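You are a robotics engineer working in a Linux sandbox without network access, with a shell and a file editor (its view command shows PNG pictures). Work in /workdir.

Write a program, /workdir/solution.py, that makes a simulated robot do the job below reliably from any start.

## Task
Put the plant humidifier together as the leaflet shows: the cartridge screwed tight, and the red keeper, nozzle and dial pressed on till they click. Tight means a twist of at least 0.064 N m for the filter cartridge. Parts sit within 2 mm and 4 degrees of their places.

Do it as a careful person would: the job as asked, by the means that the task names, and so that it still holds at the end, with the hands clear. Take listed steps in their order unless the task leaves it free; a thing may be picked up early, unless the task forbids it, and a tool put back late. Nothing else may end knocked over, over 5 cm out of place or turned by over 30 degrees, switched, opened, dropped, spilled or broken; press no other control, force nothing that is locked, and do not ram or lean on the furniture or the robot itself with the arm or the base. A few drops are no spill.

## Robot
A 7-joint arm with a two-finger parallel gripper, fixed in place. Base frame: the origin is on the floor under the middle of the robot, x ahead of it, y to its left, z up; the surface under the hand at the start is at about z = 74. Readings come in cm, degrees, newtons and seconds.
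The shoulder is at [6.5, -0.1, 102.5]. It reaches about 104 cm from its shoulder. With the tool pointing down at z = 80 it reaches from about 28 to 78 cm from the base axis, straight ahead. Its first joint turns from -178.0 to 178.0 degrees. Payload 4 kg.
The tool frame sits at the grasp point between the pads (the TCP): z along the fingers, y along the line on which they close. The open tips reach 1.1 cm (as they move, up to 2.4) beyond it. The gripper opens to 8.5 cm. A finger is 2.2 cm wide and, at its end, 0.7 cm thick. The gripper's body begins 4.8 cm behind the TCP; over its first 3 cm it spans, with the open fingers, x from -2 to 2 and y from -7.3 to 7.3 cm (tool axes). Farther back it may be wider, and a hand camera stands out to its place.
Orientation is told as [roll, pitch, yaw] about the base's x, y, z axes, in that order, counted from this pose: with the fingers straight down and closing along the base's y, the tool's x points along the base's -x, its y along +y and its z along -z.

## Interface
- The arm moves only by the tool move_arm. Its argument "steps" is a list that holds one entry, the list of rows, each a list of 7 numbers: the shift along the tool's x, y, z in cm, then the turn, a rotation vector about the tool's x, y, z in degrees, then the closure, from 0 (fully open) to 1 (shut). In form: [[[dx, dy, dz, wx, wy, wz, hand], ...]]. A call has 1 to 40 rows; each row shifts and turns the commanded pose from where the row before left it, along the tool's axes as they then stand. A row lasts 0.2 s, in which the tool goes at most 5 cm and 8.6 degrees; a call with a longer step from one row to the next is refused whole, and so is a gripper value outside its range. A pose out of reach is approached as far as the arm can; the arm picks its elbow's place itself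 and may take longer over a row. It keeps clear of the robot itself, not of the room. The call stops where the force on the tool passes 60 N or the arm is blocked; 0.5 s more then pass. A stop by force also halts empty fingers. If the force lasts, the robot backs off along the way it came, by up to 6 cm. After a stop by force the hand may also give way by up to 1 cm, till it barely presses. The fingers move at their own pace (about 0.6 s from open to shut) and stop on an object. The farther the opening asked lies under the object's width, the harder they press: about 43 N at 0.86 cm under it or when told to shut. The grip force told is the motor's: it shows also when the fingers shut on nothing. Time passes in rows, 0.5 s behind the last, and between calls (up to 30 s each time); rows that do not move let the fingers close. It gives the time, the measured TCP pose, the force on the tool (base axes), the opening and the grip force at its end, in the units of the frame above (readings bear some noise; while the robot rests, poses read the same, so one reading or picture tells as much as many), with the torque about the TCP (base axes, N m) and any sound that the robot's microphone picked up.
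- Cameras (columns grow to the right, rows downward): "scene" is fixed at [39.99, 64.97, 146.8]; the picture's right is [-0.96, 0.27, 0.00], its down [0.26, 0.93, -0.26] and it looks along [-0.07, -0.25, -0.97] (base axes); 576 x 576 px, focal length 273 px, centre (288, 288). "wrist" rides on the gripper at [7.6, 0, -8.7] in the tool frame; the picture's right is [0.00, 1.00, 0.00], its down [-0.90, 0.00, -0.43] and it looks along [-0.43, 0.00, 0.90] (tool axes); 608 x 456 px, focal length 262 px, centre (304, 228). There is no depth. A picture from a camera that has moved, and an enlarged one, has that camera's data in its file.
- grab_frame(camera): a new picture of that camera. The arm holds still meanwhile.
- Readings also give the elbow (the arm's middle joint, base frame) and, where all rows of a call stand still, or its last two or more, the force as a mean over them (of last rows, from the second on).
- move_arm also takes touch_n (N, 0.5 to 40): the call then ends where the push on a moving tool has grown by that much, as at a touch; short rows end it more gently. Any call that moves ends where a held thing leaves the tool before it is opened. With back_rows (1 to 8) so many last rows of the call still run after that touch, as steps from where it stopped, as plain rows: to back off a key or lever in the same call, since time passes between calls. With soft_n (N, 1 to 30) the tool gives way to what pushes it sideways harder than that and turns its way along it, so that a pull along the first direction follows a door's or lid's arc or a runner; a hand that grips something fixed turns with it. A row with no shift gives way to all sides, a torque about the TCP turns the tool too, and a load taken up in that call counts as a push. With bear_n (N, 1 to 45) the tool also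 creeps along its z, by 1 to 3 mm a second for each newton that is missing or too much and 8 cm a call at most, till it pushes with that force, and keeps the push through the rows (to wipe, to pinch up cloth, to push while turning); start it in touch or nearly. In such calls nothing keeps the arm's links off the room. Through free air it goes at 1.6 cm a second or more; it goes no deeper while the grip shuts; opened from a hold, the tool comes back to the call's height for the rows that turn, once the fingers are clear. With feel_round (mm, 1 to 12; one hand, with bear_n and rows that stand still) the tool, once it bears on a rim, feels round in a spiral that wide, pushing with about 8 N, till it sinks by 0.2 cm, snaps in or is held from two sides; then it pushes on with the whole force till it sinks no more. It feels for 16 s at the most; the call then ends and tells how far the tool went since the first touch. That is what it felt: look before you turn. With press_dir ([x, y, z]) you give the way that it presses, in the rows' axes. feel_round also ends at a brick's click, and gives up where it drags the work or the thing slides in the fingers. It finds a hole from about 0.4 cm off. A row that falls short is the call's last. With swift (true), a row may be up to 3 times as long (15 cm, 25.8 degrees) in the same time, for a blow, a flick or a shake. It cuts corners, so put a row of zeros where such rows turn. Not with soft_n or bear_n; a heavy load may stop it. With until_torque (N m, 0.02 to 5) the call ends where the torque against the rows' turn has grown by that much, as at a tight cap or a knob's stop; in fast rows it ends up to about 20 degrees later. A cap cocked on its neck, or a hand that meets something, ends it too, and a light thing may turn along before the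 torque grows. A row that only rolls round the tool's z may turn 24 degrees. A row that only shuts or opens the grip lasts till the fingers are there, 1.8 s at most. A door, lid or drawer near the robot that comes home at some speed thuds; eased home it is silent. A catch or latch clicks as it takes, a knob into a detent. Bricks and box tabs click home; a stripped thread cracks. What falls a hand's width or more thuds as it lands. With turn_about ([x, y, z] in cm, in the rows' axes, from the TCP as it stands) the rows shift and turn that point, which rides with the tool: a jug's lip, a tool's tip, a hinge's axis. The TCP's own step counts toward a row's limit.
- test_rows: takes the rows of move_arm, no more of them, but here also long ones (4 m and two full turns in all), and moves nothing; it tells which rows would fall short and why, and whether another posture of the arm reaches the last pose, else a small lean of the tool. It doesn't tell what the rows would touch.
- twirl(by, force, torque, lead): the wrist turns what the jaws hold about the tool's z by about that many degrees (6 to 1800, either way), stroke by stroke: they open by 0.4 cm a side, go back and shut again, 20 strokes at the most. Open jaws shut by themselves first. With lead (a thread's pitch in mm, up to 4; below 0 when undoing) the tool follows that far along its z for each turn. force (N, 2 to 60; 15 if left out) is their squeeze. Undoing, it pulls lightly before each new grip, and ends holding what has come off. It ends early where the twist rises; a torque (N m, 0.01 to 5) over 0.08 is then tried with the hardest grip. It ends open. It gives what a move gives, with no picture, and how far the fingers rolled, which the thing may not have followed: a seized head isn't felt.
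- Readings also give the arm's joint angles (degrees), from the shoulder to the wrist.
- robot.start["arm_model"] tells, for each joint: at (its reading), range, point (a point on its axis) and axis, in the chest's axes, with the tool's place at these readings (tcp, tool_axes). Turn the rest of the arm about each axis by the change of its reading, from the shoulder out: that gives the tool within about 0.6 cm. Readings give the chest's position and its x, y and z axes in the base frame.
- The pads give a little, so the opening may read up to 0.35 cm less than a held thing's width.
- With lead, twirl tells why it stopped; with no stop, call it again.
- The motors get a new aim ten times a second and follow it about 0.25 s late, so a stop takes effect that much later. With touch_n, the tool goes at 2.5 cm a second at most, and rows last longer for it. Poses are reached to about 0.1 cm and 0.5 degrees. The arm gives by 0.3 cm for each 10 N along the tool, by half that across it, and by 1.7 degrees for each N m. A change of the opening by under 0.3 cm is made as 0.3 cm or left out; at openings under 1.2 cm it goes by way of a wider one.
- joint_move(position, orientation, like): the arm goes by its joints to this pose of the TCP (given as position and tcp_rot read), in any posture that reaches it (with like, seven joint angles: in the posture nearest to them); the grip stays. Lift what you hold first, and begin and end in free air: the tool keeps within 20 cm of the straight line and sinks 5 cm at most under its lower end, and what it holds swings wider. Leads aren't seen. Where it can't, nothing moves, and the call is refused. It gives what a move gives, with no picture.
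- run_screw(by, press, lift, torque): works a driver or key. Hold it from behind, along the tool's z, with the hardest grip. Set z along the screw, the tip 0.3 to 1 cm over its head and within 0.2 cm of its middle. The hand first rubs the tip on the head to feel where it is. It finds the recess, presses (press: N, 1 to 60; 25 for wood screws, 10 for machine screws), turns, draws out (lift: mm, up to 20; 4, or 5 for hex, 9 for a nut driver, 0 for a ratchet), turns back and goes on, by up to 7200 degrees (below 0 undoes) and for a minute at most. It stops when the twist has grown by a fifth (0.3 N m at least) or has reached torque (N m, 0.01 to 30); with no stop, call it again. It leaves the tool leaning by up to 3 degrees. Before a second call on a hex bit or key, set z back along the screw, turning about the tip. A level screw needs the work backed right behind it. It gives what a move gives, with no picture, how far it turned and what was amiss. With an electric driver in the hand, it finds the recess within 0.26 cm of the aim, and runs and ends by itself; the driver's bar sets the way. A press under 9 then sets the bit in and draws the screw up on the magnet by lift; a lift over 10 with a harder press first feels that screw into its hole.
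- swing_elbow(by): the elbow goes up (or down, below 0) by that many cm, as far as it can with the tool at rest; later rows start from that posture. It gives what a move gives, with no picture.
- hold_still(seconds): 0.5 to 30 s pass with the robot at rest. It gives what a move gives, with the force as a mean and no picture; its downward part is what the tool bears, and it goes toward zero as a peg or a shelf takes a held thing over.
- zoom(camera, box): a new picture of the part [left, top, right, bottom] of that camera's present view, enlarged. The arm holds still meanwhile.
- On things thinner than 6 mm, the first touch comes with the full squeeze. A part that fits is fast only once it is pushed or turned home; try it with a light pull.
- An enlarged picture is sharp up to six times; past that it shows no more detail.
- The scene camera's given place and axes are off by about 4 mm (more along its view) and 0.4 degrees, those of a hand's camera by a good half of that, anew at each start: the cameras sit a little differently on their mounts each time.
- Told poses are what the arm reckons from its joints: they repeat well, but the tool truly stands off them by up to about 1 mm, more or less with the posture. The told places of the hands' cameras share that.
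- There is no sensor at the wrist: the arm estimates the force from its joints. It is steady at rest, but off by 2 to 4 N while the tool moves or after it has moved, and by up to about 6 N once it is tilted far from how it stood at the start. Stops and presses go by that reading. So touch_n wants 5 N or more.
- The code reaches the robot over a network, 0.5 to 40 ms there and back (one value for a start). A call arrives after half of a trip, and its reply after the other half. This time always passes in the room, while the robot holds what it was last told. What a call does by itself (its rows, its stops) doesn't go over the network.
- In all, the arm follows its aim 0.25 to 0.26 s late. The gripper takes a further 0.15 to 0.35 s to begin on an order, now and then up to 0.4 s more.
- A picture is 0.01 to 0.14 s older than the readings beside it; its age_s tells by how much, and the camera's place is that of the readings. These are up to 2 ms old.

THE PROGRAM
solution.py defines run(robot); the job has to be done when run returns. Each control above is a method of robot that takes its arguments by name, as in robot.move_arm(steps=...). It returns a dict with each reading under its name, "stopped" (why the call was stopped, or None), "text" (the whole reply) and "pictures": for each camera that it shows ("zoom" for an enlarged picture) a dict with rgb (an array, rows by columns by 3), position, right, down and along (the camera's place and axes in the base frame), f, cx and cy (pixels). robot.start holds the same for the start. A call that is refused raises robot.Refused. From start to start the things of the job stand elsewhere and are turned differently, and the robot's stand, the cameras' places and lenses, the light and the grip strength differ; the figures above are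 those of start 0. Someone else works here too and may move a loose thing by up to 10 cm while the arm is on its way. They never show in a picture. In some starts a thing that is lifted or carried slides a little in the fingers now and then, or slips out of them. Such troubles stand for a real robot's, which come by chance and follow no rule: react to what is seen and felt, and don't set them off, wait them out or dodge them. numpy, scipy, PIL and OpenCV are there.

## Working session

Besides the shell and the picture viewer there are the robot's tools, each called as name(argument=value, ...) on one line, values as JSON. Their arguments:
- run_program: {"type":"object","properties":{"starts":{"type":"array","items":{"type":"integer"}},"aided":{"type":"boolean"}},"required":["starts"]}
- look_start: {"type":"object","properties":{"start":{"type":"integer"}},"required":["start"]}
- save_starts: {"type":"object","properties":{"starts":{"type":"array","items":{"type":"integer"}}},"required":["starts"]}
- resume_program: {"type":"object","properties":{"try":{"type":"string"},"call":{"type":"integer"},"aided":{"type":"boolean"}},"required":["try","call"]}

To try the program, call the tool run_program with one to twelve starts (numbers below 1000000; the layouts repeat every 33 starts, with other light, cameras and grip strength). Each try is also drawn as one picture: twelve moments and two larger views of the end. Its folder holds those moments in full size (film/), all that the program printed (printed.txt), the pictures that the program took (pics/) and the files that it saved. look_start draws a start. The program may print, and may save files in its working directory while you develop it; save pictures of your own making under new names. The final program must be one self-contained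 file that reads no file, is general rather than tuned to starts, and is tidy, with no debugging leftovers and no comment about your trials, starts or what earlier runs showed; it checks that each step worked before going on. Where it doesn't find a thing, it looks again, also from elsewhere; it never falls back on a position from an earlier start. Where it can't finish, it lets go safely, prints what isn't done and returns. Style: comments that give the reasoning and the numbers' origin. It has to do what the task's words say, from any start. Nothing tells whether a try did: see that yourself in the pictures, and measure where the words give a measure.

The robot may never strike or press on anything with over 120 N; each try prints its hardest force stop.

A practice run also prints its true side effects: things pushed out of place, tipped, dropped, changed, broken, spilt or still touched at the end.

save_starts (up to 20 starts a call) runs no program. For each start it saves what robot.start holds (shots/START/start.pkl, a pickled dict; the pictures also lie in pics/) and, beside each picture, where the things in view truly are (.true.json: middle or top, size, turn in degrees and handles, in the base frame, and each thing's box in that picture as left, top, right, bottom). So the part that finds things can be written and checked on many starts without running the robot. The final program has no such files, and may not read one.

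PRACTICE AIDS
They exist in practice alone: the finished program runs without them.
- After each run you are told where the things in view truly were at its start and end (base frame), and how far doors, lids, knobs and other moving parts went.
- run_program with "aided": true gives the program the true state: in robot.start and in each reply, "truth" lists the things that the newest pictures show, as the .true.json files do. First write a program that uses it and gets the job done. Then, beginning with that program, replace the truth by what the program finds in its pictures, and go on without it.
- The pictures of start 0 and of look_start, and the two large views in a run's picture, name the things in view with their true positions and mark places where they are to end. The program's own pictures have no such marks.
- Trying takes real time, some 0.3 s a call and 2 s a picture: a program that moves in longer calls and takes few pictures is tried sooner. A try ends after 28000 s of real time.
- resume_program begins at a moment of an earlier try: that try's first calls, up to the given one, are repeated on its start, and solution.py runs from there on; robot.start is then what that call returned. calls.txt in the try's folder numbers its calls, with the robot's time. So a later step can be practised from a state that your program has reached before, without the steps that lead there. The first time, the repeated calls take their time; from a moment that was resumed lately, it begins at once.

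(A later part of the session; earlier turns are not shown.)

```bash
cd /workdir && cat src/10_geometry.py src/20_parts.py
```

```text
import re
from collections import namedtuple
from contextlib import contextmanager
from functools import cached_property, lru_cache
from itertools import product

import cv2
import numpy as np
from scipy import ndimage
from scipy.spatial.transform import Rotation

# --------------------------------------------------------------------------
# Poses and the arm's reach. Lengths are in cm, angles in degrees. A pose is
# (point, matrix whose columns are the axes), in the base frame.
# --------------------------------------------------------------------------

X, Y, Z = np.eye(3)
ROT_ZERO = np.diag([-1.0, 1.0, -1.0])    # the tool's axes where tcp_rot reads 0
SHOULDER = np.array([6.0, 0.0, 102.5])   # this and the lengths: from arm_model
UPPER_ARM, FOREARM, WRIST_TO_TCP = 42.1, 31.4, 31.0
STRETCH = 72.0                           # 1.5 short of straight, where the arm is singular


class Trouble(Exception):
    """Something did not work; the text says what."""


def norm(v):
    return np.linalg.norm(v, axis=-1)


def unit(v):
    return v / np.maximum(norm(v), 1e-9)[..., None]


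def wrap(angle):
    return (angle + 180.0) % 360.0 - 180.0


def azimuth(v):
    return np.degrees(np.arctan2(v[1], v[0]))


def level(angle):
    """The horizontal unit vector with that azimuth."""
    return np.array([np.cos(np.radians(angle)), np.sin(np.radians(angle)), 0.0])


def turn(vector):
    """The rotation matrix of a rotation vector in degrees."""
    return cv2.Rodrigues(np.radians(np.asarray(vector, float)))[0]


def turn_between(start, end):
    """The rotation vector that takes start to end, in start's own axes."""
    return Rotation.from_matrix(start.T @ end).as_rotvec(degrees=True)


def compose(outer, inner):
    return outer[0] + outer[1] @ inner[0], outer[1] @ inner[1]


def relative(outer, pose):
    """The pose in the frame of outer."""
    return (pose[0] - outer[0]) @ outer[1], outer[1].T @ pose[1]


def raised(pose, height):
    return pose[0] + height * Z, pose[1]


def angle_between(a, b):
    return np.degrees(np.arccos(np.clip(unit(a) @ unit(b), -1.0, 1.0)))


def axes_along(axis):
    """Some right-handed axes whose z is the given one."""
    x = unit(np.cross(Y if abs(axis[1]) < 0.9 else X, axis))
    return np.column_stack([x, np.cross(axis, x), axis])


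def hand_axes(heading, tilt):
    """Tool axes with a level closing line and the camera's side towards heading.

    With a positive tilt the fingers point that way too and the camera rises.
    """
    return turn(Z * heading) @ np.diag([1.0, -1.0, -1.0]) @ turn(Y * tilt)


def heading_and_tilt(axes):
    heading = azimuth(axes[:, 1]) + 90.0
    return heading, np.degrees(np.arctan2(axes[:, 2] @ level(heading), -axes[2, 2]))


def outward(point):
    """The azimuth of a point as seen from the shoulder."""
    return azimuth(point - SHOULDER)


def posture(point, axes):
    """Joint angles for a pose with the elbow on top, or None if it is out of reach."""
    to_wrist = point - WRIST_TO_TCP * axes[:, 2] - SHOULDER
    span = norm(to_wrist)
    # Nearer than 27 the elbow meets its 145 degree limit; over the base, joint 1 spins.
    if not 27.0 < span < STRETCH or norm(to_wrist[:2]) < 15.0:
        return None
    bend = 180.0 - np.degrees(np.arccos(
        (UPPER_ARM ** 2 + FOREARM ** 2 - span ** 2) / (2 * UPPER_ARM * FOREARM)))
    lean = angle_between(to_wrist, Z) - np.degrees(np.arccos(
        (UPPER_ARM ** 2 + span ** 2 - FOREARM ** 2) / (2 * UPPER_ARM * span)))
    swing = azimuth(to_wrist)
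    wrist = (turn(Z * swing) @ turn(Y * (lean + bend))).T @ axes
    pitch = angle_between(wrist[:, 2], Z)
    roll = azimuth(wrist[:, 2])
    if abs(roll) > 90.0:
        roll, pitch = wrap(roll + 180.0), -pitch
    spin = azimuth(((turn(Z * roll) @ turn(Y * pitch)).T @ wrist)[:, 0]) + 180.0
    if abs(pitch) > 112.0 or abs(wrap(spin)) > 160.0:    # the limits are 117 and 175
        return None
    return np.array([swing, lean, 0.0, bend, -roll, pitch, -wrap(spin)])


def strain(joints):
    """A cost from 0 to about 1 for postures near a limit or a singularity."""
    return (max(0.0, 45.0 - joints[3]) / 50.0 + max(0.0, 25.0 - abs(joints[5])) / 50.0
            + max(0.0, abs(joints[4]) - 45.0) / 150.0 + (abs(joints[6]) / 250.0) ** 2)


def between(start, end, share):
    """A pose on the way between two poses.

    The point goes round the shoulder's vertical, and the hand turns the way that
    keeps its camera off the robot's side, where the last joint has its stop.
    """
    both = []
    for point, axes in (start, end):
        heading, tilt = heading_and_tilt(axes)
        roll = turn_between(hand_axes(heading, tilt), axes)
        away = outward(point)
        both.append([away, norm((point - SHOULDER)[:2]), point[2],
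                     wrap(heading - away), tilt, *roll])
    away, radius, z, heading, tilt, *roll = np.array(both).T @ [1.0 - share, share]
    point = SHOULDER * [1, 1, 0] + radius * level(away) + z * Z
    return point, hand_axes(away + heading, tilt) @ turn(roll)


def poses_along(start, end, step, step_angle):
    """Poses after start up to end, no more than the given steps apart."""
    probe = [between(start, end, s) for s in np.linspace(0.0, 1.0, 5)]
    steps = 4 * max(max(norm(b[0] - a[0]) / step, norm(turn_between(a[1], b[1])) / step_angle)
                    for a, b in zip(probe, probe[1:]))
    count = max(1, int(np.ceil(steps)))
    return [between(start, end, (i + 1) / count) for i in range(count)]


# --------------------------------------------------------------------------
# The hand's shape, as balls (x, y, z, radius) in the tool frame. The figures
# are from the robot's description and from pictures of the hand.
# --------------------------------------------------------------------------

WIDEST = 8.5
CAMERA_AT = np.array([7.58, 0.0, -8.85])
CAMERA_PITCH = 25.5                      # so with this tilt the camera looks straight down
CAMERA_AXES = np.column_stack([Y, turn(-Y * CAMERA_PITCH) @ -X, turn(-Y * CAMERA_PITCH) @ Z])


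def tip_reach(opening):
    """How far the tips stand beyond the TCP: they swing on links 5.7 long."""
    return 1.1 + 0.95 * (np.sqrt(5.68 ** 2 - (opening / 2 - 0.54) ** 2) - 4.3)


@lru_cache(maxsize=None)
def hand_balls(opening):
    inner, tip = opening / 2, tip_reach(opening)
    knuckle = (5.6 + 0.08 * opening, -6.5 - 0.29 * opening)
    bars = []    # (x, from (y, z), to (y, z), radius, number of balls)
    for x in (-0.77, -0.26, 0.26, 0.77):
        bars.append((x, (inner + 0.33, tip - 0.33), (inner + 0.33, tip - 3.6), 0.35, 6))
    for x in (-1, 1):
        bars += [(0.4 * x, (inner + 0.9, tip - 1.1), (inner + 0.9, tip - 4.0), 0.45, 4),
                 (1.35 * x, (inner + 0.7, tip - 4.6), (1.3, -8.0), 0.65, 5),
                 (0.8 * x, (inner + 2.5, tip - 5.1), knuckle, 0.7, 5)]
    bars += [(0.0, (0.8, -6.4), (2.8, -8.3), 1.6, 3),          # palm
             (-4.4, (1.1, -9.0), (1.1, -11.4), 1.3, 3),        # box opposite the camera
             (6.3, (1.2, -15.6), (3.2, -15.6), 2.1, 2)]        # housing behind the camera
    half = np.array([[x, y, z, radius] for x, a, b, radius, count in bars
                     for y, z in np.linspace(a, b, count)])
    middle = [[8.1, 0, -9.9, 2.2], [5.0, 0, -12.0, 1.0], [0, 0, -13.0, 4.0]]    # camera, coupling
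    middle += [[0, 0, z, 4.8] for z in (-17.0, -21.0, -26.0, -31.0)]            # wrist
    return np.vstack([half, half * [1, -1, 1, 1], middle])


def placed(balls, pose):
    return np.column_stack([pose[0] + balls[:, :3] @ pose[1].T, balls[:, 3]])


# --------------------------------------------------------------------------
# Obstacles: each gives the distance from points to it, below 0 inside.
# --------------------------------------------------------------------------

def block(middle, half_sizes):
    def distance(points):
        excess = np.abs(points - middle) - half_sizes
        return norm(np.maximum(excess, 0.0)) + np.minimum(excess.max(axis=-1), 0.0)
    return distance


def clearance(balls, obstacles):
    return min((float(np.min(distance(balls[:, :3]) - balls[:, 3])) for distance in obstacles),
               default=np.inf)


# --------------------------------------------------------------------------
# The kit. Every part is turned about its own z, with z = 0 at its foot. The
# outlines (radius, height) were measured in pictures of the parts.
# --------------------------------------------------------------------------

def circle(radius, z, count):
    return np.array([radius * level(a) + z * Z for a in np.linspace(0, 360, int(count), False)])


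class Solid:
    """A solid of revolution; marks are further circles that show on its surface."""

    CELL = 0.02

    def __init__(self, outline, marks=(), at=(0.0, 0.0, 0.0)):
        self.outline, self.at = np.array(outline, float), np.array(at, float)
        self.circles = [c for c in (*outline, *marks) if c[0] > 0]
        self.radius, self.height = self.outline.max(axis=0)
        self.corner = np.array([-self.radius, self.outline[:, 1].min()]) - 1.0
        size = (np.array([self.radius, self.height]) + 1.0 - self.corner) / self.CELL
        filled = np.zeros(size[::-1].astype(int) + 1, np.uint8)
        for side in (1, -1):
            corners = np.rint((self.outline * [side, 1] - self.corner) / self.CELL)
            cv2.fillPoly(filled, [corners.astype(np.int32)], 1)
        self.field = self.CELL * (ndimage.distance_transform_edt(1 - filled)
                                  - ndimage.distance_transform_edt(filled))

    def distance(self, points):
        points = points - self.at
        cell = (np.stack([norm(points[..., :2]), points[..., 2]], -1) - self.corner) / self.CELL
        known = np.clip(cell, 0, np.array(self.field.shape[::-1]) - 1)
        index = np.rint(known).astype(int)
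        return self.field[index[..., 1], index[..., 0]] + self.CELL * norm(cell - known)

    def filling(self, count):
        """Points in the material, from its outer half."""
        spread = np.random.default_rng(0).uniform([-1, -1, 0], 1, (100 * count, 3))
        points = spread * [self.radius, self.radius, self.height]
        points = points[self.distance(self.at + points) < -0.12]
        radii = norm(points[:, :2])
        return self.at + points[radii > max(np.median(radii), radii.max() - 0.6)][:count]

    def edges(self, eye):
        """Points and tangents of the circles, and of the flanks as seen from the eye."""
        points = [p for r, z in self.circles for p in circle(r, z, 16 + 22 * np.sqrt(r) + 8 * r)]
        tangents = list(unit(np.cross(Z, points)))
        eye = eye - self.at
        for (r0, z0), (r1, z1) in zip(self.outline, self.outline[1:]):
            if z1 - z0 < 0.4:
                continue
            grazing = (r0 + (r1 - r0) / (z1 - z0) * (eye[2] - z0)) / max(norm(eye[:2]), 1e-6)
            if abs(grazing) >= 1:
                continue
            for side in (-1, 1):
                ray = level(azimuth(eye) + side * np.degrees(np.arccos(grazing)))
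                ends = np.array([r0 * ray + z0 * Z, r1 * ray + z1 * Z])
                count = int(4 + 5 * (z1 - z0))
                points += list(np.linspace(*ends, count + 2)[1:-1])
                tangents += [unit(ends[1] - ends[0])] * count
        return np.array(points) + self.at, np.array(tangents)


class Part:
    """A part's shape and what is known of it."""

    def __init__(self, name, colour, solids, waist, tips_at, boxes=()):
        self.name, self.colour, self.solids, self.boxes = name, colour, solids, boxes
        self.waist, self.tips_at = waist, tips_at    # gripped at this width, down to this height
        self.radius, self.height = solids[0].radius, solids[0].height
        self.core = solids[0].filling(80)
        self.halo = np.vstack([circle(self.radius + 0.7, share * self.height, 20)
                               for share in (0.0, 0.3, 0.7, 1.0)])
        self.balls = self.lining()
        self.pose = None         # None while it is lost or in the hand
        self.last_seen = None    # where to begin looking for it then
        self.tumbled = False     # it may lie any way up
        self.host, self.seated, self.done = None, False, False

    def goes_on(self, host, place, depth, fastening, drop=0.0):
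        self.host, self.place, self.depth = host, place, depth
        self.fastening, self.drop = fastening, drop

    def lining(self):
        """Balls that line the part's outside, in its own frame."""
        balls = []
        for solid in self.solids:
            size = min(0.5, solid.radius)
            low = solid.outline[:, 1].min()
            for z in np.linspace(low + size, solid.height - size, 2 + int(solid.height / 2.5)):
                ring = solid.at + circle(solid.radius - size, z, 4 + 4 * solid.radius)
                balls += [[*point, size] for point in ring]
        for middle, half_sizes in self.boxes:
            balls += [[*(middle + (half_sizes - 0.5) * signs), 0.5]
                      for signs in product((-1, 0, 1), repeat=3)]
        return np.array(balls)

    def obstacle(self, pose=None):
        foot, axes = pose or self.pose
        pieces = [solid.distance for solid in self.solids] + [block(*box) for box in self.boxes]
        return lambda points: np.min([piece((points - foot) @ axes) for piece in pieces], axis=0)

    def edges(self, pose, eye):
        """Edge points and tangents in the part's own frame."""
        found = [solid.edges((eye - pose[0]) @ pose[1]) for solid in self.solids]
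        return np.vstack([f[0] for f in found]), np.vstack([f[1] for f in found])

    def point(self, local):
        return self.pose[0] + self.pose[1] @ np.asarray(local, float)

    def centred(self, middle, axes):
        """The pose with those axes that has the part's middle there."""
        return middle - axes[:, 2] * self.height / 2, axes

    def lose(self, where):
        self.pose, self.last_seen, self.seated = None, where, False

    @property
    def seat(self):
        return self.host.point(self.place)

    @property
    def middle(self):
        return self.point(Z * self.height / 2)

    @property
    def axis(self):
        return self.pose[1][:, 2]

    @property
    def lying(self):
        return abs(self.axis[2]) < 0.5


# Places in the base's frame, whose x points at the control box.
FLOOR, LEDGE, BOX_TOP = 3.4, 4.4, 2.7
POST = np.array([0.0, -3.2, 0.0])
STUD = np.array([0.0, 3.2, 0.0])
SPINDLE = np.array([8.9, 0.0, 0.0])
CONTROL_BOX = np.array([[8.2, 0.0, BOX_TOP / 2], [2.6, 2.4, BOX_TOP / 2]])    # middle, half sizes


def make_kit():
    """The parts by name, in the leaflet's order."""
    base = Part("base", "white", [
        Solid([(0, 0), (6, 0), (6, 5.17), (5.92, 5.29), (5.72, 5.29), (5.54, 5.07), (5.54, LEDGE),
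               (5, LEDGE), (5, FLOOR), (1.1, FLOOR), (1.1, 4.19), (0.94, 4.37), (0, 4.37)],
              marks=[(0.7, 4.38)]),
        Solid([(0, FLOOR), (0.3, FLOOR), (0.3, 5.2), (0.24, 5.2), (0.24, 5.9), (0.13, 6), (0, 6)],
              at=POST),
        Solid([(0, FLOOR), (0.41, FLOOR), (0.41, 4.19), (0.31, 4.36), (0, 4.36)], at=STUD),
        Solid([(0, BOX_TOP), (0.3, BOX_TOP), (0.3, 3.6), (0.2, 3.7), (0, 3.7)],
              marks=[(1.5, BOX_TOP), (1.64, BOX_TOP)], at=SPINDLE)], 2.2, 3.65, [CONTROL_BOX])
    ring = Part("float ring", "yellow", [Solid(
        [(0.5, 0), (1.1, 0), (1.1, 1.4), (0.5, 1.4), (0.38, 1.28), (0.38, 0.12)])], 2.2, 0.4)
    keeper = Part("keeper", "red", [Solid(
        [(0.35, 0), (0.7, 0), (0.7, 1.3), (0.6, 1.4), (0, 1.4), (0, 0.9), (0.25, 0.9),
         (0.25, 0.1)])], 1.4, 0.35)
    cartridge = Part("cartridge", "teal", [Solid(
        [(0.57, 0), (1.25, 0), (1.25, 1.35), (1.29, 1.35), (1.29, 3.08), (1.17, 3.2), (0, 3.2),
         (0, 1.1), (0.42, 1.1), (0.42, 0.15)])], 2.6, 2.15)
    tank = Part("tank", "blue", [Solid(
        [(1.45, 2.6), (5.1, 2.6), (5.1, 0), (5.5, 0), (5.5, 10), (5.22, 10), (5.09, 9.85),
         (5.09, 3), (1.77, 3), (1.77, 10), (1.57, 10), (1.45, 9.85)])], 3.55, 7.8)
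    pipe = Part("pipe", "grey", [Solid(
        [(0.97, 0), (1.38, 0), (1.38, 14.1), (1.25, 14.1), (1.25, 14.88), (1.14, 15),
         (0.97, 15)])], 2.76, 11.8)
    lid = Part("lid", "white", [Solid(
        [(1.48, 0.7), (4.8, 0.7), (4.8, 0), (5.05, 0), (5.05, 0.7), (5.5, 0.7), (5.5, 1.1),
         (2.1, 1.1), (2.1, 2.8), (1.48, 2.8)])], 4.2, 1.4)
    nozzle = Part("nozzle", "black", [Solid(
        [(1.4, 0), (1.7, 0), (1.7, 2), (1.15, 2.7), (0, 2.7), (0, 1), (1.27, 1),
         (1.27, 0.12)])], 3.4, 0.4)
    dial = Part("dial", "orange", [Solid(
        [(0.42, 0), (1.26, 0), (1.26, 1.68), (1.14, 1.8), (0, 1.8), (0, 1.1), (0.31, 1.1),
         (0.31, 0.1)])], 2.6, 0.4)

    # What each part goes on, where its foot ends up in that part's frame, how far above
    # that it first meets it, and how it is fastened. The fingers have no room between the
    # base's boss and ledge, so the ring slides down the last bit of its post by itself.
    ring.goes_on(base, POST + FLOOR * Z, 2.6, "laid", drop=0.8)
    keeper.goes_on(base, POST + 5.2 * Z, 0.8, "pressed")
    cartridge.goes_on(base, STUD + FLOOR * Z, 1.0, "screwed")
    tank.goes_on(base, LEDGE * Z, 0.9, "laid")
    pipe.goes_on(tank, (FLOOR - LEDGE) * Z, 11.0, "laid")
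    lid.goes_on(tank, 9.3 * Z, 4.0, "laid")
    nozzle.goes_on(pipe, 14.1 * Z, 0.9, "pressed")
    dial.goes_on(base, SPINDLE + 2.85 * Z, 0.85, "pressed")
    cartridge.tumbled = True    # the leaflet's other parts stand; this one comes on its side
    return {part.name: part
            for part in (base, ring, keeper, cartridge, tank, pipe, lid, nozzle, dial)}
```

```bash
cd /workdir && cat src/30_vision.py src/40_finding.py
```

```text
# --------------------------------------------------------------------------
# Pictures, and fitting a part's edges to them
# --------------------------------------------------------------------------

def sample(image, pixels):
    """The image's values at pixel coordinates (a grid of them); 0 outside the image."""
    pixels = np.clip(pixels - 0.5, -9, 9999).astype(np.float32)
    return cv2.remap(image, pixels[..., 0], pixels[..., 1], cv2.INTER_LINEAR)


def hidden(points, eye, obstacles, depth=0.05):
    """Which points lie behind an obstacle, found by stepping along their rays."""
    steps = np.concatenate([np.arange(0.1, 2.0, 0.1), np.arange(2.0, 18.0, 0.3)])
    steps = steps[steps < norm(points - eye).min()]
    probes = points[:, None] + unit(eye - points)[:, None] * steps[:, None]
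    blocked = np.zeros(len(points), bool)
    for distance in obstacles:
        blocked |= (distance(probes) < -depth).any(axis=1)
    return blocked


class View:
    """A camera's pose and lens, with its picture and the hand's balls as they stood then."""

    def __init__(self, picture, camera, hand=None):
        self.rgb, self.f = picture.get("rgb"), picture["f"]
        self.centre = np.array([picture["cx"], picture["cy"]])
        self.camera, self.eye, self.hand = camera, camera[0], hand

    def project(self, points):
        local = (points - self.eye) @ self.camera[1]
        return self.centre + self.f * local[..., :2] / np.maximum(local[..., 2:], 1e-3)

    def rays(self, pixels):
        flat = (np.asarray(pixels, float) - self.centre) / self.f
        return np.concatenate([flat, np.ones_like(flat[..., :1])], -1) @ self.camera[1].T

    def on_level(self, pixels, z):
        """Where the rays through the pixels meet the height z."""
        rays = self.rays(pixels)
        return self.eye + rays * (z - self.eye[2]) / np.minimum(rays[..., 2:], -1e-3)

    def scale(self, point):
        """Pixels per cm at that point."""
        return self.f / max((point - self.eye) @ self.camera[1][:, 2], 1.0)

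    def framed(self, points, margin=4):
        pixels, size = self.project(points), np.array(self.rgb.shape[1::-1])
        return np.all((pixels > margin) & (pixels < size - margin), axis=-1)

    def behind_hand(self, points):
        rays, centres, radii = unit(points - self.eye), self.hand[:, :3] - self.eye, self.hand[:, 3]
        along = rays @ centres.T
        hit = (norm(centres) ** 2 - along ** 2 < radii ** 2) & (along > 0)
        hit &= (along < norm(points - self.eye)[:, None]) & (norm(centres) > radii + 0.5)
        return hit.any(axis=1)

    def shows(self, points, obstacles):
        """Which of the points are in plain sight."""
        seen = self.framed(points) & ~self.behind_hand(points)
        if seen.any():
            seen[seen] = ~hidden(points[seen], self.eye, obstacles)
        return seen

    def smooth(self, blur):
        return cv2.GaussianBlur(self.rgb.astype(np.float32), (0, 0), blur)

    @cached_property
    def tones(self):
        """Each pixel's log red/green, log blue/green and log brightness.

        Light and colour cast only add a constant to these.
        """
        red, green, blue = np.moveaxis(np.log(self.smooth(1.0) + 8), -1, 0)
        return np.dstack([red - green, blue - green, (red + green + blue) / 3])

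    @cached_property
    def past_hand(self):
        """The pixels that the hand leaves free."""
        height, width = self.rgb.shape[:2]
        grid = np.stack(np.meshgrid(np.arange(2, width, 4), np.arange(2, height, 4)), -1)
        covered = self.behind_hand(self.eye + 50 * self.rays(grid.reshape(-1, 2)))
        covered = cv2.dilate(covered.reshape(grid.shape[:2]).astype(np.uint8), np.ones((3, 3)))
        return cv2.resize(covered, (width, height), interpolation=cv2.INTER_NEAREST) == 0


class Outline:
    """The edges of a part that a view should show, and their matches in the picture."""

    def __init__(self, view, part, pose, obstacles):
        self.view = view
        points, tangents = part.edges(pose, view.eye)
        seen = view.shows(pose[0] + points @ pose[1].T, [part.obstacle(pose), *obstacles])
        self.points, self.tangents = points[seen], tangents[seen]
        self.image = view.smooth(1.0)

    def pixels(self, pose):
        return self.view.project(pose[0] + self.points @ pose[1].T)

    def normals(self, pose):
        ahead = self.view.project(pose[0] + (self.points + 0.01 * self.tangents) @ pose[1].T)
        return unit(ahead - self.pixels(pose))[:, ::-1] * [1, -1]

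    def search(self, pose, ways, span):
        """The pose, shifted by up to span along two ways, that lies best on the picture's edges."""
        scale = self.view.scale(pose[0] + pose[1] @ self.points.mean(axis=0))
        pitch = max(2.0, span * scale / 22)
        image = self.view.smooth(0.7 * pitch)
        gain = (pitch / 8 / (image.mean(axis=2) + 25))[..., None]
        gx, gy = cv2.Sobel(image, -1, 1, 0) * gain, cv2.Sobel(image, -1, 0, 1) * gain
        tensor = np.dstack([(gx * gx).sum(2), (gx * gy).sum(2), (gy * gy).sum(2)])
        steps = np.arange(-span, span + 1e-6, pitch / scale)
        shifts = np.stack(np.meshgrid(steps, steps), -1).reshape(-1, 2) @ ways
        some = slice(None, None, 1 + len(self.points) // 250)
        world = pose[0] + self.points[some] @ pose[1].T
        xx, xy, yy = np.moveaxis(sample(tensor, self.view.project(world + shifts[:, None])), -1, 0)
        nx, ny = self.normals(pose)[some].T
        across = xx * nx * nx + 2 * xy * nx * ny + yy * ny * ny
        # An edge counts as far as it runs the right way, and strong ones no more than clear ones.
        score = (across ** 2 / (xx + yy + 1e-9) / (across + 0.04 ** 2)) ** 2
        return pose[0] + shifts[np.argmax(score.mean(axis=1))], pose[1]

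    def match(self, pose, window):
        """For each point, find the edge across it within so many pixels."""
        offsets = np.arange(-window - 1.0, window + 1.1, 0.5)
        pixels, self.normal = self.pixels(pose), self.normals(pose)
        strips = sample(self.image, pixels[:, None] + offsets[:, None] * self.normal[:, None])
        slope = norm(strips[:, 2:] - strips[:, :-2]) / (strips.mean(axis=(1, 2)) + 25)[:, None]
        left, mid, right = slope[:, :-2], slope[:, 1:-1], slope[:, 2:]
        offsets = offsets[2:-2]
        strength = np.where((mid >= left) & (mid > right), mid ** 2 / (mid ** 2 + 0.025 ** 2), 0.0)
        nearest = np.argmax(strength * np.exp(-(offsets / window) ** 2), axis=1)
        best = np.arange(len(pixels)), nearest
        bend = np.minimum((left - 2 * mid + right)[best], -1e-9)
        offset = offsets[nearest] + np.clip(0.25 * (left - right)[best] / bend, -0.5, 0.5)
        self.found, self.weight = pixels + offset[:, None] * self.normal, strength[best]

    def misses(self, pose):
        return np.sum((self.pixels(pose) - self.found) * self.normal, axis=1)

    def refine(self, pose, ways, pivot):
        """The pose, moved in the given ways (shift and turn), that lies on the picture's edges."""
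        def moved(amounts):
            shift, spin = np.split(amounts @ ways, 2)
            return pivot + shift + turn(spin) @ (pose[0] - pivot), turn(spin) @ pose[1]

        amounts, prior = np.zeros(len(ways)), np.eye(len(ways))
        for window in (7.0, 7.0, 6.0, 5.0, 4.0, 3.0, 3.0, 2.5):
            self.match(moved(amounts), window)
            miss = self.misses(moved(amounts))
            slope = np.column_stack([self.misses(moved(amounts + 0.01 * way)) - miss
                                     for way in prior]) / 0.01
            # Neighbouring points err together, so some ten of them count as one reading.
            weight = 0.1 * self.weight / (1 + (2.5 * miss / window) ** 2) ** 2
            amounts -= np.linalg.solve(slope.T @ (weight[:, None] * slope) + prior,
                                       slope.T @ (weight * miss) + amounts)
        return moved(amounts)

    def hits(self, pose):
        """For each point, how clear an edge lies within 1.5 pixels of it, from 0 to 1."""
        self.match(pose, 3.0)
        return self.weight * (np.abs(self.misses(pose)) < 1.5)


class Fit:
    """The pose near a guess at which a part's edges match a view.

    shifts and turns are the ways in which it may move, each as long as the move to be
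    expected. The first two shifts are searched over the span before refining. support
    is the share of its edges that the picture shows; evidence weighs different guesses.
    """

    def __init__(self, view, part, guess, shifts, turns=(), span=0.0, obstacles=()):
        self.pose, self.support, self.evidence = guess, 0.0, -np.inf
        outline = Outline(view, part, guess, obstacles)
        if span and len(outline.points) >= 20:
            self.pose = outline.search(guess, unit(np.array(shifts[:2])), span)
            outline = Outline(view, part, self.pose, obstacles)
        if len(outline.points) < 20:
            return
        ways = np.array([[*s, 0, 0, 0] for s in shifts] + [[0, 0, 0, *t] for t in turns], float)
        pivot = self.pose[0] + self.pose[1] @ outline.points.mean(axis=0)
        self.pose = outline.refine(self.pose, ways, pivot)
        hits = outline.hits(self.pose)
        self.support = float(hits.mean())
        self.evidence = float(np.sum(hits - 0.3))    # about 0.3 of a wrong outline hits by chance


def likeliest(fits):
    return max(fits, key=lambda fit: fit.evidence)


# --------------------------------------------------------------------------
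# Finding things by their colours
# --------------------------------------------------------------------------

# The middle and spread of each colour's tones, less the table's, as the parts show them.
COLOURS = {"white": ((-0.06, 0.12, 0.15), (0.08, 0.075, 0.6)),
           "grey": ((-0.08, 0.16, -0.55), (0.12, 0.11, 0.4)),
           "black": ((-0.06, 0.14, -1.3), (0.22, 0.22, 0.75)),
           "yellow": ((0.07, -0.95, -0.3), (0.2, 0.55, 1.1)),
           "red": ((0.85, 0.03, -0.55), (0.5, 0.25, 1.1)),
           "teal": ((-0.95, 0.16, -0.5), (0.47, 0.2, 1.0)),
           "blue": ((-0.48, 0.35, -0.5), (0.27, 0.19, 1.1)),
           "orange": ((0.47, -0.55, -0.3), (0.24, 0.32, 1.0)),
           "table": ((0.0, 0.0, -0.1), (0.06, 0.075, 0.7))}


def table_tone(view, known):
    """The table's tones in a wide view, or the known ones if it shows too little of it."""
    tones = view.tones[view.past_hand]
    if known is None:
        # The table is the warmest pale colour to fill 4 % of the view: wood is above 0.4.
        warmth = tones[:, 0] - tones[:, 1]
        pale = (np.abs(tones[:, 0] + 0.6 * tones[:, 1]) < 0.08) & (tones[:, 2] > 4.2)
        bands = [pale & (np.abs(warmth - w) < 0.02) for w in np.arange(0.36, 0.04, -0.02)]
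        known = next((np.median(tones[b], axis=0) for b in bands if b.mean() > 0.04), None)
    for _ in range(3 if known is not None else 0):
        near = norm((tones - known) / [0.05, 0.05, 0.5]) < 1
        if near.mean() > 0.04:
            known = np.median(tones[near], axis=0)
    return known


def coloured(view, colour, tone):
    """An image that is 1 where the view shows the colour."""
    middle, spread = COLOURS[colour]
    return ((norm((view.tones - tone - middle) / spread) < 1) & view.past_hand).astype(np.float32)


def filled(view, part, pose, tone, obstacles):
    """The share of a part's body that shows in its colour, or None if most is out of sight."""
    points = pose[0] + part.core @ pose[1].T
    seen = view.shows(points, obstacles)
    if seen.mean() < 0.3:
        return None
    return float(sample(coloured(view, part.colour, tone), view.project(points[seen][None])).mean())


def attitudes(part, step):
    """The ways a part may rest: its axes, and its middle's height over the surface."""
    ways = [(np.eye(3), part.height / 2)]
    if part.tumbled and part.radius < WIDEST / 2:
        ways.append((turn(180 * X), part.height / 2))
        ways += [(axes_along(level(a)), part.radius) for a in range(0, 360, step)]
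    return ways


def sightings(view, part, tone, surface):
    """Likely poses of a part on a surface, best first: its colour inside, and not round it."""
    mask = coloured(view, part.colour, tone)

    def likeness(feet, axes, halo):
        inside, around = (sample(mask, view.project(feet[:, None] + points @ axes.T)).mean(axis=1)
                          for points in (part.core, halo))
        return np.where(inside > 0.55, inside - around, 0.0)

    stride = max(1, int(min(part.radius, 2.0) * view.f / (view.eye[2] - surface) / 4))
    seeds = ndimage.maximum_filter(mask[::stride, ::stride], 5)    # its middle may be a hole
    pixels = np.argwhere(seeds)[:32000, ::-1] * stride + 0.5       # as many as remap takes
    rough = []
    for axes, height in attitudes(part, 15 if part.height > 5 else 45) if len(pixels) else []:
        middles = view.on_level(pixels, surface + height)
        score = likeness(part.centred(middles, axes)[0], axes, part.halo)
        rough += [(score[i], middles[i], axes) for i in np.flatnonzero(score > 0.25)]
    places = []
    for _, middle, axes in sorted(rough, key=lambda entry: -entry[0]):
        if all(norm(middle - other) > max(part.radius, part.height / 2) for other, _ in places):
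            places.append((middle, axes))

    # Seen at a slant the part covers some of its halo; without that it is placed more sharply.
    steps = np.linspace(-1, 1, 21) * (0.5 + 0.15 * max(part.height, 2 * part.radius))
    shifts = np.array([[x, y, 0.0] for x in steps for y in steps])
    found = []
    for place in places[:12]:
        pose = part.centred(*place)
        rim = cv2.convexHull(view.project(placed(part.balls, pose)[:, :3]).astype(np.float32))
        beyond = [-cv2.pointPolygonTest(rim, tuple(pixel), True) / view.scale(place[0])
                  for pixel in view.project(pose[0] + part.halo @ pose[1].T)]
        score = likeness(pose[0] + shifts, pose[1], part.halo[beyond >= np.percentile(beyond, 60)])
        found.append((score.max(), pose[0] + shifts[score >= score.max() - 0.02].mean(axis=0),
                      pose[1]))
    return [entry[1:] for entry in sorted(found, key=lambda entry: -entry[0]) if entry[0] > 0.55]


def box_heading(view, foot, tone):
    """The base's axes, from the white control box that stands out of its bowl."""
    top = np.array([[x, y, BOX_TOP] for x in (7.0, 8.5, 10.0) for y in (-1.8, -0.9, 0.9, 1.8)])
    beside = np.array([[x, y, 1.5] for x, y in ((8, 3.4), (10, 3.4), (8, -3.4), (10, -3.4),
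                                                (12, 1.2), (12, -1.2))])
    mask = coloured(view, "white", tone)
    options = np.array([turn(Z * a) for a in range(0, 360, 2)])
    on, off = (sample(mask, view.project(foot + points @ options.transpose(0, 2, 1))).mean(axis=1)
               for points in (top, beside))
    return options[np.argmax(ndimage.gaussian_filter1d(on - 0.6 * off, 3, mode="wrap"))]


class Ground:
    """A map of the table: where it is bare, and what else stands on it."""

    CELL, REACH = 0.5, 120.0

    def __init__(self, views, parts, top):
        self.top = top
        steps = np.arange(-self.REACH, self.REACH, self.CELL)
        cells = np.stack([*np.meshgrid(steps, steps), np.full((len(steps),) * 2, top)], -1)
        bare, pale, dark = np.zeros((3, len(steps), len(steps)), bool)
        for view, tone in views:
            free = view.past_hand.astype(np.uint8)
            for part in parts:    # with 1.5 to spare for their shadows and the light they throw
                balls = placed(part.balls, part.pose)[:, :3]
                hull = cv2.convexHull(view.project(balls).astype(np.int32))
                cv2.fillConvexPoly(free, hull, 0)
                cv2.polylines(free, [hull], True, 0, int(4.0 * view.scale(part.middle)))
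            pixels = view.project(cells)
            seen = sample(free.astype(np.float32), pixels) > 0.99
            table = sample(coloured(view, "table", tone), pixels) > 0.5
            red, blue, light = np.moveaxis(sample(view.tones, pixels) - tone, -1, 0)
            other = seen & ~table & (red - blue < 0.1)    # floor and wood are warmer than the table
            bare |= seen & table
            pale |= other & (light > -0.35)
            dark |= other
        patches, _ = ndimage.label(ndimage.binary_opening(bare, iterations=2))
        largest = patches == 1 + np.argmax(np.bincount(patches.ravel(), minlength=2)[1:])
        table = np.zeros(bare.shape, np.uint8)
        if largest.any():
            cv2.fillConvexPoly(table, cv2.convexHull(np.argwhere(largest)[:, ::-1]), 1)
        # Dark things beyond the table's edge are on the floor; pale ones may be a leaflet.
        taken = ndimage.binary_opening(~bare & (pale | dark & (table > 0)), iterations=1)
        taken = ndimage.binary_fill_holes(taken)
        self.to_clutter = self.CELL * (ndimage.distance_transform_edt(~taken)
                                       - ndimage.distance_transform_edt(taken))
        self.to_border = self.CELL * ndimage.distance_transform_edt((table > 0) & ~taken)

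    def lookup(self, field, points):
        cell = np.clip(np.rint((points[..., :2] + self.REACH) / self.CELL), 0, len(field) - 1)
        return field[cell[..., 1].astype(int), cell[..., 0].astype(int)]

    def room(self, points):
        """How far the bare table reaches round the points."""
        return self.lookup(self.to_border, points)

    def distance(self, points):
        """The clutter as an obstacle.

        Pictures give no heights, so each patch is taken for the worst there is: a 5 cm
        wall, and behind it a leaflet that leans back by 33 degrees and is 27 cm high.
        """
        aside, height = self.lookup(self.to_clutter, points), points[..., 2] - self.top
        lean = np.radians(33)
        return np.maximum.reduce([aside, (height - 5) * np.sin(lean) + aside * np.cos(lean),
                                  height - 27])
```

```bash
cd /workdir && cat src/50_arm.py src/60_bench.py
```

```text
# --------------------------------------------------------------------------
# The robot
# --------------------------------------------------------------------------

class Arm:
    """The robot's controls in terms of poses, with its latest readings."""

    def __init__(self, robot):
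        self.robot = robot
        self.mount = (CAMERA_AT, CAMERA_AXES)    # the wrist camera in the tool frame
        self.lens = {k: robot.start["pictures"]["wrist"][k] for k in ("f", "cx", "cy")}
        self.clicked = False
        self.note(robot.start)
        self.asked, self.unloaded = self.width, self.force

    def note(self, reply):
        self.reply, self.width = reply, reply["grip_width"]
        self.force = np.array(reply["ft_force"])
        axes = Rotation.from_euler("xyz", reply["tcp_rot"], degrees=True).as_matrix() @ ROT_ZERO
        self.pose = np.array(reply["position"]), axes
        self.clicked |= bool(re.search(r"heard:.*(snap|click)", reply["text"]))
        log_reply(reply)  #DEV

    def call(self, control, **arguments):
        """Run a control; gives the reason if it was stopped."""
        log_call(control, arguments)  #DEV
        try:
            self.note(getattr(self.robot, control)(**arguments))
        except self.robot.Refused as refusal:
            raise Trouble(f"{control} was refused: {refusal}") from refusal
        return self.reply["stopped"]

    def follow(self, poses, **options):
        """Move through the poses, one row each, and let the arm settle."""
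        closure = float(np.clip(1.0 - self.asked / WIDEST, 0.0, 1.0))
        rows = [[*map(float, relative(a, b)[0]), *map(float, turn_between(a[1], b[1])), closure]
                for a, b in zip([self.pose, *poses], poses)]
        stopped = None
        while rows and not stopped:
            stopped, rows = self.call("move_arm", steps=[rows[:40]], **options), rows[40:]
        self.call("hold_still", seconds=0.7)    # it creeps for about half a second
        return stopped

    def shift(self, by, step=1.0, **options):
        """Move straight, by so much a row."""
        count = max(1, int(np.ceil(norm(by) / step)))
        point, axes = self.pose
        return self.follow([(point + by * (i + 1) / count, axes) for i in range(count)], **options)

    def trim(self, goal, within, lever=np.zeros(3)):
        """Steer onto a pose close by, judged at a point of the tool; joints stick by 0.1 cm."""
        for gain in (1.0, 1.0, 0.7, 0.7, 0.5):
            point, axes = self.pose[0] + self.pose[1] @ lever, self.pose[1]
            miss, twist = goal[0] + goal[1] @ lever - point, turn_between(axes, goal[1])
            if norm(miss * [1, 1, 0.5]) < within and norm(twist * [1, 1, 0.3]) < 0.5:
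                break
            axes = axes @ turn(gain * twist * (norm(twist) > 0.3))
            self.follow(poses_along(self.pose, (point + gain * miss - axes @ lever, axes), 0.8, 3.0))

    def tare(self):
        """Take the present force reading for none: it depends on the posture."""
        self.unloaded = self.force

    @property
    def load(self):
        """How hard the tool presses down."""
        return (self.force - self.unloaded)[2]

    def bear(self, load):
        """Move as far as the arm's springiness needs for it to press straight down that hard.

        The tool yields a little every way, and more about the shoulder and the elbow.
        """
        more = self.force - self.unloaded - load * Z
        levers = self.pose[0] - SHOULDER, self.pose[0] - self.reply["elbow"]
        self.shift(0.03 * more + 1e-5 * sum(np.cross(np.cross(r, more), r) for r in levers), 0.15)

    def unwind(self):
        """Roll the last joint back from its stop, the hand being in free air."""
        roll = self.reply["joint angles"][6] - np.clip(self.reply["joint angles"][6], -90, 90)
        point, axes = self.pose
        if roll:
            self.follow([(point, axes @ turn(Z * roll * i / 10)) for i in range(1, 11)])

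    def jaws(self, opening):
        opening = float(np.clip(opening, 0.0, WIDEST))
        if abs(opening - self.asked) > 0.05:
            self.asked = opening
            self.follow([self.pose])

    def raise_elbow(self):
        """The elbow wanders sideways in long moves; the plans count on its being on top."""
        if abs(self.reply["joint angles"][2]) > 35.0:
            self.call("swing_elbow", by=30.0)
            self.call("hold_still", seconds=0.7)

    def view(self, picture, pose=None):
        pose = pose or self.pose
        return View(picture, compose(pose, self.mount), placed(hand_balls(self.width), pose))

    def snap(self):
        """The wrist camera's whole picture."""
        reply = self.robot.grab_frame(camera="wrist")
        note_truth(reply)  #DEV
        return self.view(reply["pictures"]["wrist"])

    def close_up(self, points, margin):
        """An enlarged wrist picture that shows the points with a margin in cm round them."""
        lens = self.view(self.lens)
        points = np.atleast_2d(points)[:, :3]
        pixels, size = lens.project(points), 2 * lens.centre
        need = np.ptp(pixels, axis=0) / 2 + margin * lens.scale(points.mean(axis=0))
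        # Sharp up to six times; over 55 pixels a cm would show only the parts' flutes.
        least = max(1 / 6, lens.scale(points.mean(axis=0)) / 55.0)
        half = size / 2 * min(1.0, max((2 * need / size).max(), least))
        middle = np.clip((pixels.min(axis=0) + pixels.max(axis=0)) / 2, half, size - half)
        box = [int(round(v)) for v in (*(middle - half), *(middle + half))]
        reply = self.robot.zoom(camera="wrist", box=box)
        note_truth(reply)  #DEV
        return self.view(reply["pictures"]["zoom"])


# --------------------------------------------------------------------------
# Grips. A grip is the part's pose in the tool frame. The pads always close across
# the part's axis, so the hand may turn freely about it between taking and placing.
# --------------------------------------------------------------------------

PAD = 1.1       # half a pad's width
ROOM = 0.7      # how far the jaws open beyond a part to let it go
HOVER = 4.0     # from so far above, the hand comes straight down
HEADINGS = np.arange(-150.0, 151.0, 15.0)    # counted from outward
TILTS = np.arange(-65.0, 66.0, 5.0)

# A way to take a part: its cost, the hand's pose, and the opening on the way down.
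Grasp = namedtuple("Grasp", "cost hand opening")
# A way to set a part down: where, the hand's heading, and the part's quarter turns from upright.
Berth = namedtuple("Berth", "spot heading quarters")
# A part's way from a grasp to a berth, or to its seat if there is no berth.
Move = namedtuple("Move", "cost part grasp berth")


def standing_grip(part, tilt):
    """The grip on an upright part; a tilted pad takes it near its lower corner."""
    axes = hand_axes(0.0, tilt)
    edge = np.array([-0.65 * np.clip(tilt / 25.0, -1, 1), 0.0, tip_reach(part.waist)])
    height = part.tips_at + (PAD - abs(edge[0])) * abs(np.sin(np.radians(tilt)))
    return relative((height * Z - axes @ edge, axes), (np.zeros(3), np.eye(3)))


def lying_grasp(part, pose, side, tilt):
    """The hand's pose at a lying part, with the camera at its top (side 1) or foot (-1)."""
    foot, axis = pose[0], pose[1][:, 2]
    axes = hand_axes(azimuth(side * axis), tilt)
    # The pads' lower corner goes 0.3 over the surface. For standing the part up, it goes
    # so far from the foot that the other corner will be clear of the table.
    reach = 0.35 + 2 * PAD * np.cos(np.radians(tilt)) if side * tilt < -20 else 0.0
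    reach = np.clip(reach, 0.5 * part.height, 0.7 * part.height)
    corner = foot + reach * axis - (part.radius - 0.3) * Z
    edge = [-PAD * np.clip(tilt / 25.0, -1, 1), 0.0, tip_reach(part.waist)]
    return corner - axes @ edge, axes


def upright_tilt(grip):
    """The hand's tilt at which the part in it is upright."""
    return np.degrees(np.arctan2(grip[1][0, 2], -grip[1][2, 2]))


def holding(grip, foot, heading):
    """The hand's pose that has the held part upright, with its foot at a place."""
    axes = hand_axes(heading, upright_tilt(grip))
    return foot - axes @ grip[0], axes


def berthed(part, grip, berth):
    """The hand's pose at a berth, and how far the part has to drop for the pads to stay clear."""
    axes = hand_axes(berth.heading, upright_tilt(grip) + 90.0 * berth.quarters)
    middle = berth.spot + Z * (part.radius if berth.quarters % 2 else part.height / 2)
    point = middle - axes @ (grip[0] + grip[1][:, 2] * part.height / 2)
    lowest = point[2] + axes[2, 2] * tip_reach(part.waist) - PAD * abs(axes[2, 0])
    drop = max(0.0, berth.spot[2] + 0.2 - lowest)
    return (point + drop * Z, axes), drop


def cheapest(options):
    """The first-ranked of (cost, ...) options, or None if none has a finite cost."""
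    return min((o for o in options if np.isfinite(o[0])), key=lambda o: o[0], default=None)


def within_reach(pose):
    """The pose, drawn towards the shoulder as far as the arm needs; None if that fails."""
    inward = -level(outward(pose[0]))
    for pull in np.arange(0.0, 30.0, 0.5):
        if posture(pose[0] + pull * inward, pose[1]) is not None:
            return pose[0] + pull * inward, pose[1]
    return None


# --------------------------------------------------------------------------
# What stands on the bench, and plans for the hand among it
# --------------------------------------------------------------------------

class Bench:
    def __init__(self):
        self.top = 74.0    # the task's figure; measured later with the camera's mount
        self.kit = make_kit()
        self.base = self.kit["base"]
        self.ground = None

    def table(self, points):
        return points[..., 2] - self.top

    def parts(self, *skipped):
        """The parts whose places are known, as obstacles."""
        return [p.obstacle() for p in self.kit.values() if p.pose is not None and p not in skipped]

    def things(self, *skipped):
        return self.parts(*skipped) + ([self.ground.distance] if self.ground else [])

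    def place(self, part, pose):
        """Note a part's pose; what is seated on it goes along."""
        part.pose = pose
        for other in self.kit.values():
            if other.host is part and other.seated:
                self.place(other, (other.seat, np.eye(3)))

    @contextmanager
    def supposing(self):
        """Changes to the parts' poses within this are taken back."""
        poses = {part: part.pose for part in self.kit.values()}
        try:
            yield
        finally:
            for part, pose in poses.items():
                part.pose = pose

    def rate(self, pose, opening, rise=HOVER, own=None):
        """The cost of bringing the hand straight down to a pose; infinite if it cannot be done."""
        postures = [posture(*raised(pose, height)) for height in (-0.5, rise)]
        if any(joints is None for joints in postures):
            return np.inf
        balls = hand_balls(opening)
        swept = np.vstack([placed(balls, raised(pose, h)) for h in np.linspace(0, rise, 4)])
        if clearance(swept, [self.table] + ([own.obstacle()] if own else [])) < 0.1:
            return np.inf
        if own:    # the camera has to see the part that is to be taken, too
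            eye = pose[0] + pose[1] @ CAMERA_AT + rise * Z
            sight = np.linspace([*eye, 0.0], [*(pose[0] + pose[1][:, 2]), 1.0], 16)[:-3]
            swept = np.vstack([swept, sight])
        room = clearance(swept, self.things(own))
        return np.inf if room < 0.25 else max(map(strain, postures)) + 0.6 * np.exp(-room / 0.8)

    def grasps(self, part):
        """The best grasp at each tilt, with 0.8 between pad and part, or 0.4 where it is tight."""
        bottom = part.middle - Z * part.height / 2
        if part.lying:
            groups = [[lying_grasp(part, part.pose, side, t)] for side in (1, -1) for t in TILTS]
        elif part is self.base:    # by its boss, closing between the post and the stud
            groups = [[holding(standing_grip(part, t), bottom, azimuth(side * part.pose[1][:, 1]))]
                      for side in (1, -1) for t in (0.0, 10.0, 20.0)]
        else:
            groups = [[holding(standing_grip(part, t), bottom, outward(bottom) + h) for h in HEADINGS]
                      for t in TILTS[np.abs(TILTS) <= 50]]

        def best(group, opening, penalty):
            penalty += abs(heading_and_tilt(group[0][1])[1]) / 100
            return cheapest(Grasp(penalty + self.rate(hand, opening, own=part), hand, opening)
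                            for hand in group)

        return list(filter(None, (best(group, part.waist + 1.6, 0.0)
                                  or best(group, part.waist + 0.8, 0.4) for group in groups)))

    def seating(self, part, grip):
        """The cost and the hand's heading for bringing a part in that grip to its seat."""
        if part.fastening == "screwed" and abs(upright_tilt(grip)) > 2.5:
            return np.inf, None    # it has to be turned about the tool's own axis
        foot, rise = part.seat + part.drop * Z, max(HOVER, part.depth + 1.5)
        return cheapest((self.rate(holding(grip, foot, heading), part.waist + ROOM, rise), heading)
                        for heading in outward(foot) + HEADINGS) or (np.inf, None)

    def room_at(self, points, part):
        """How far the table is free round the points, the part itself aside."""
        gaps = [distance(points + height * Z) for distance in self.parts(part) for height in (1, 4)]
        return np.min([self.ground.room(points), *gaps], axis=0)

    def table_points(self, step):
        """Points on the table at the distances where the hand can both point down and tilt."""
        away = outward(self.base.pose[0])
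        return np.array([SHOULDER * [1, 1, 0] + radius * level(away + angle) + self.top * Z
                         for radius in np.arange(42.0, 63.0, step)
                         for angle in np.arange(-45.0, 46.0, step)])

    def spots(self, part, lying):
        """Up to three free places to set a part down, roomy and near ones first."""
        points = self.table_points(1.5)
        room = self.room_at(points, part) - (max(part.radius, part.height / 2) if lying
                                             else part.radius)
        merit = np.minimum(room, 6.0) - 0.05 * norm(points - part.middle)
        spots = []
        for i in np.argsort(-merit):
            if len(spots) < 3 and room[i] > 1.5 and all(norm(points[i] - s) > 7 for s in spots):
                spots.append(points[i])
        return spots

    def standing_up(self, part, pose):
        """The cost of taking a part that lay so with a tilt that lets it be stood up."""
        with self.supposing():
            part.pose = pose
            return min(self.rate(lying_grasp(part, pose, side, -side * tilt), part.waist + 1.6,
                                 own=part) for side in (1, -1) for tilt in (45.0, 55.0, 65.0))

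    def berthing(self, part, grasps, lying):
        """The cheapest move that leaves a part upright, or lying, in a handy place."""
        options, spots, start = [], self.spots(part, lying), part.pose
        with self.supposing():
            part.pose = None
            for spot in spots:
                later = {}
                for grasp, quarters, heading in product(grasps, (1, -1) if lying else (0,), HEADINGS):
                    grip = relative(grasp.hand, start)
                    berth = Berth(spot, outward(spot) + heading, quarters)
                    pose, drop = berthed(part, grip, berth)
                    if drop > 0.7 or abs(wrap(upright_tilt(grip) + 90 * quarters)) > TILTS[-1] + 1:
                        continue
                    cost = grasp.cost + drop + self.rate(pose, part.waist + ROOM)
                    if lying and np.isfinite(cost):
                        if (heading, quarters) not in later:
                            later[heading, quarters] = self.standing_up(part, compose(pose, grip))
                        cost += later[heading, quarters]
                    options.append(Move(cost, part, grasp, berth))
                if any(move.cost < 1.5 for move in options):
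                    break
        return cheapest(options)

    def next_move(self, part):
        """The next move that brings a part nearer to its seat.

        A part that cannot go straight there is first stood up in a handy place, and one
        that cannot be stood up from where it is, is first laid down there. If it is
        hemmed in, a neighbour has to make room.
        """
        grasps, start = self.grasps(part), part.pose
        with self.supposing():
            part.pose = None
            move = cheapest(Move(g.cost + self.seating(part, relative(g.hand, start))[0], part, g, None)
                            for g in grasps if start[1][2, 2] > 0.9)
        move = move or self.berthing(part, grasps, False) or self.berthing(part, grasps, True)
        loose = [p for p in self.kit.values() if p is not part and p.pose is not None and not p.seated]
        for other in sorted(loose, key=lambda p: p.obstacle()(part.middle))[:2]:
            if other is self.base:
                move = move or self.base_move(0.0)
            else:
                move = move or self.berthing(other, self.grasps(other), other.lying)
        if not move:
            raise Trouble(f"the hand cannot get at the {part.name}")
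        return move

    def base_cost(self, pose):
        """How hard the two most awkward steps would be with the base there."""
        cartridge, dial = self.kit["cartridge"], self.kit["dial"]
        cost = 0.0
        with self.supposing():
            self.place(self.base, pose)
            if not cartridge.done:    # screwing swings the hand all round
                grip = standing_grip(cartridge, 0.0)
                swept = np.vstack([placed(hand_balls(cartridge.waist + ROOM),
                                          holding(grip, cartridge.seat, h)) for h in range(0, 360, 20)])
                cost += self.seating(cartridge, grip)[0]
                cost += np.inf if clearance(swept, self.things(self.base)) < 0.2 else 0.0
            for part in list(self.kit.values())[1:]:    # the dial goes on beside the whole stack
                part.pose = None if part is dial else (part.seat, np.eye(3))
            return cost + min(self.seating(dial, standing_grip(dial, tilt))[0] + abs(tilt) / 100
                              for tilt in (0.0, 10.0, 20.0, 30.0, 40.0))

    def base_move(self, bearable):
        """A move that makes the base easier to work on, if it costs more than is bearable."""
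        base, start = self.base, self.base.pose
        now = self.base_cost(start)
        if now < bearable or self.kit["tank"].seated:    # the tank covers the boss
            return None
        points = self.table_points(1.5)
        options = []
        for point, off in product(points[self.room_at(points, base) > base.radius + 1.5],
                                  np.arange(-90.0, 91.0, 15.0)):
            pose = point, turn(Z * (outward(point) + 180.0 + off))
            underside = placed(base.balls[base.balls[:, 2] < 1.0], pose)[:, :3] - 0.5 * Z
            gap = self.room_at(underside, base).min() - 0.5
            # Best is well within reach, with the control box half towards the robot, room
            # for a finger all round, and little carrying.
            far = max(0.0, norm((point - SHOULDER)[:2]) - 55.0)
            if gap > 1.0:
                options.append((far / 8 + abs(abs(off) - 45) / 120 + max(0.0, 4.0 - gap) / 2
                                + norm(point - start[0]) / 15, pose))
        grasps = self.grasps(base)
        for _, pose in sorted(options, key=lambda option: option[0])[:30]:
            with self.supposing():
                base.pose = None
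                ends = [compose(pose, relative(start, grasp.hand)) for grasp in grasps]
                move = cheapest(Move(grasp.cost + self.rate(end, base.waist + ROOM), base, grasp,
                                     Berth(pose[0], heading_and_tilt(end[1])[0], 0))
                                for grasp, end in zip(grasps, ends))
            if move and self.base_cost(pose) < min(now + 0.2, 2.0):
                return move
        return None

    def route(self, start, goal, balls, step, margin=1.5):
        """Poses from start to goal: up, across and down, as low as keeps the margin."""
        obstacles = [self.table, *self.things()]

        def room(poses):
            return clearance(np.vstack([placed(balls, pose) for pose in poses]), obstacles)

        # Close to its ends a way cannot be freer than they are.
        ends = [min(margin, room([pose])) - 0.15 for pose in (start, goal)]
        hop = norm((goal[0] - start[0])[:2]) < 1.0 and norm(turn_between(start[1], goal[1])) < 10
        needs = [ends[0], min(ends) if hop else margin - 0.15, ends[1]]
        lowest = max(start[0][2], goal[0][2])
        for height in np.arange(lowest, max(lowest + 1.0, self.top + 44.0), 1.5):
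            tops = [within_reach((p[0] * [1, 1, 0] + height * Z, p[1])) for p in (start, goal)]
            if None in tops:
                continue
            corners, way = [start, *tops, goal], []
            for a, b, need in zip(corners, corners[1:], needs):
                leg = [within_reach(pose) for pose in poses_along(a, b, 1.0, 4.0)]
                if None in leg or room(leg) < need:
                    break
                leg = [within_reach(pose) or pose for pose in poses_along(a, b, step, 7.0)]
                way += [*leg, b]    # the arm lags, and would cut the corner without a pause
            else:
                return way[:-1]
        raise Trouble("no free way for the hand")

    def viewpoint(self, target, distance, side=Z, slant=0.0, facing=0.0):
        """A free pose whose camera faces the target, from above or slanted from a side."""
        options = []
        for farther, heading, tilt in product((0, 4, 8), HEADINGS, np.arange(-10.0, 46.0, 5.0)):
            eye = target + (distance + farther) * turn(np.cross(Z, side) * slant) @ Z
            axes = hand_axes(outward(target) + heading, tilt)
            pose = eye - axes @ CAMERA_AT, axes
            # Where the target would show: the fingers fill the picture's lower part.
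            seen = unit((target - eye) @ axes @ CAMERA_AXES)
            joints = posture(*pose) if seen[2] > 0.82 and seen[1] < 0.2 else None
            if joints is not None:
                options.append((strain(joints) + 3 * (1 - seen[2]) + abs(heading - facing) / 200
                                + farther / 8, pose))
        obstacles = [self.table, *self.things()]
        for _, pose in sorted(options, key=lambda option: option[0]):
            if clearance(placed(hand_balls(WIDEST), pose), obstacles) > 2.0:
                return pose
        return None
```

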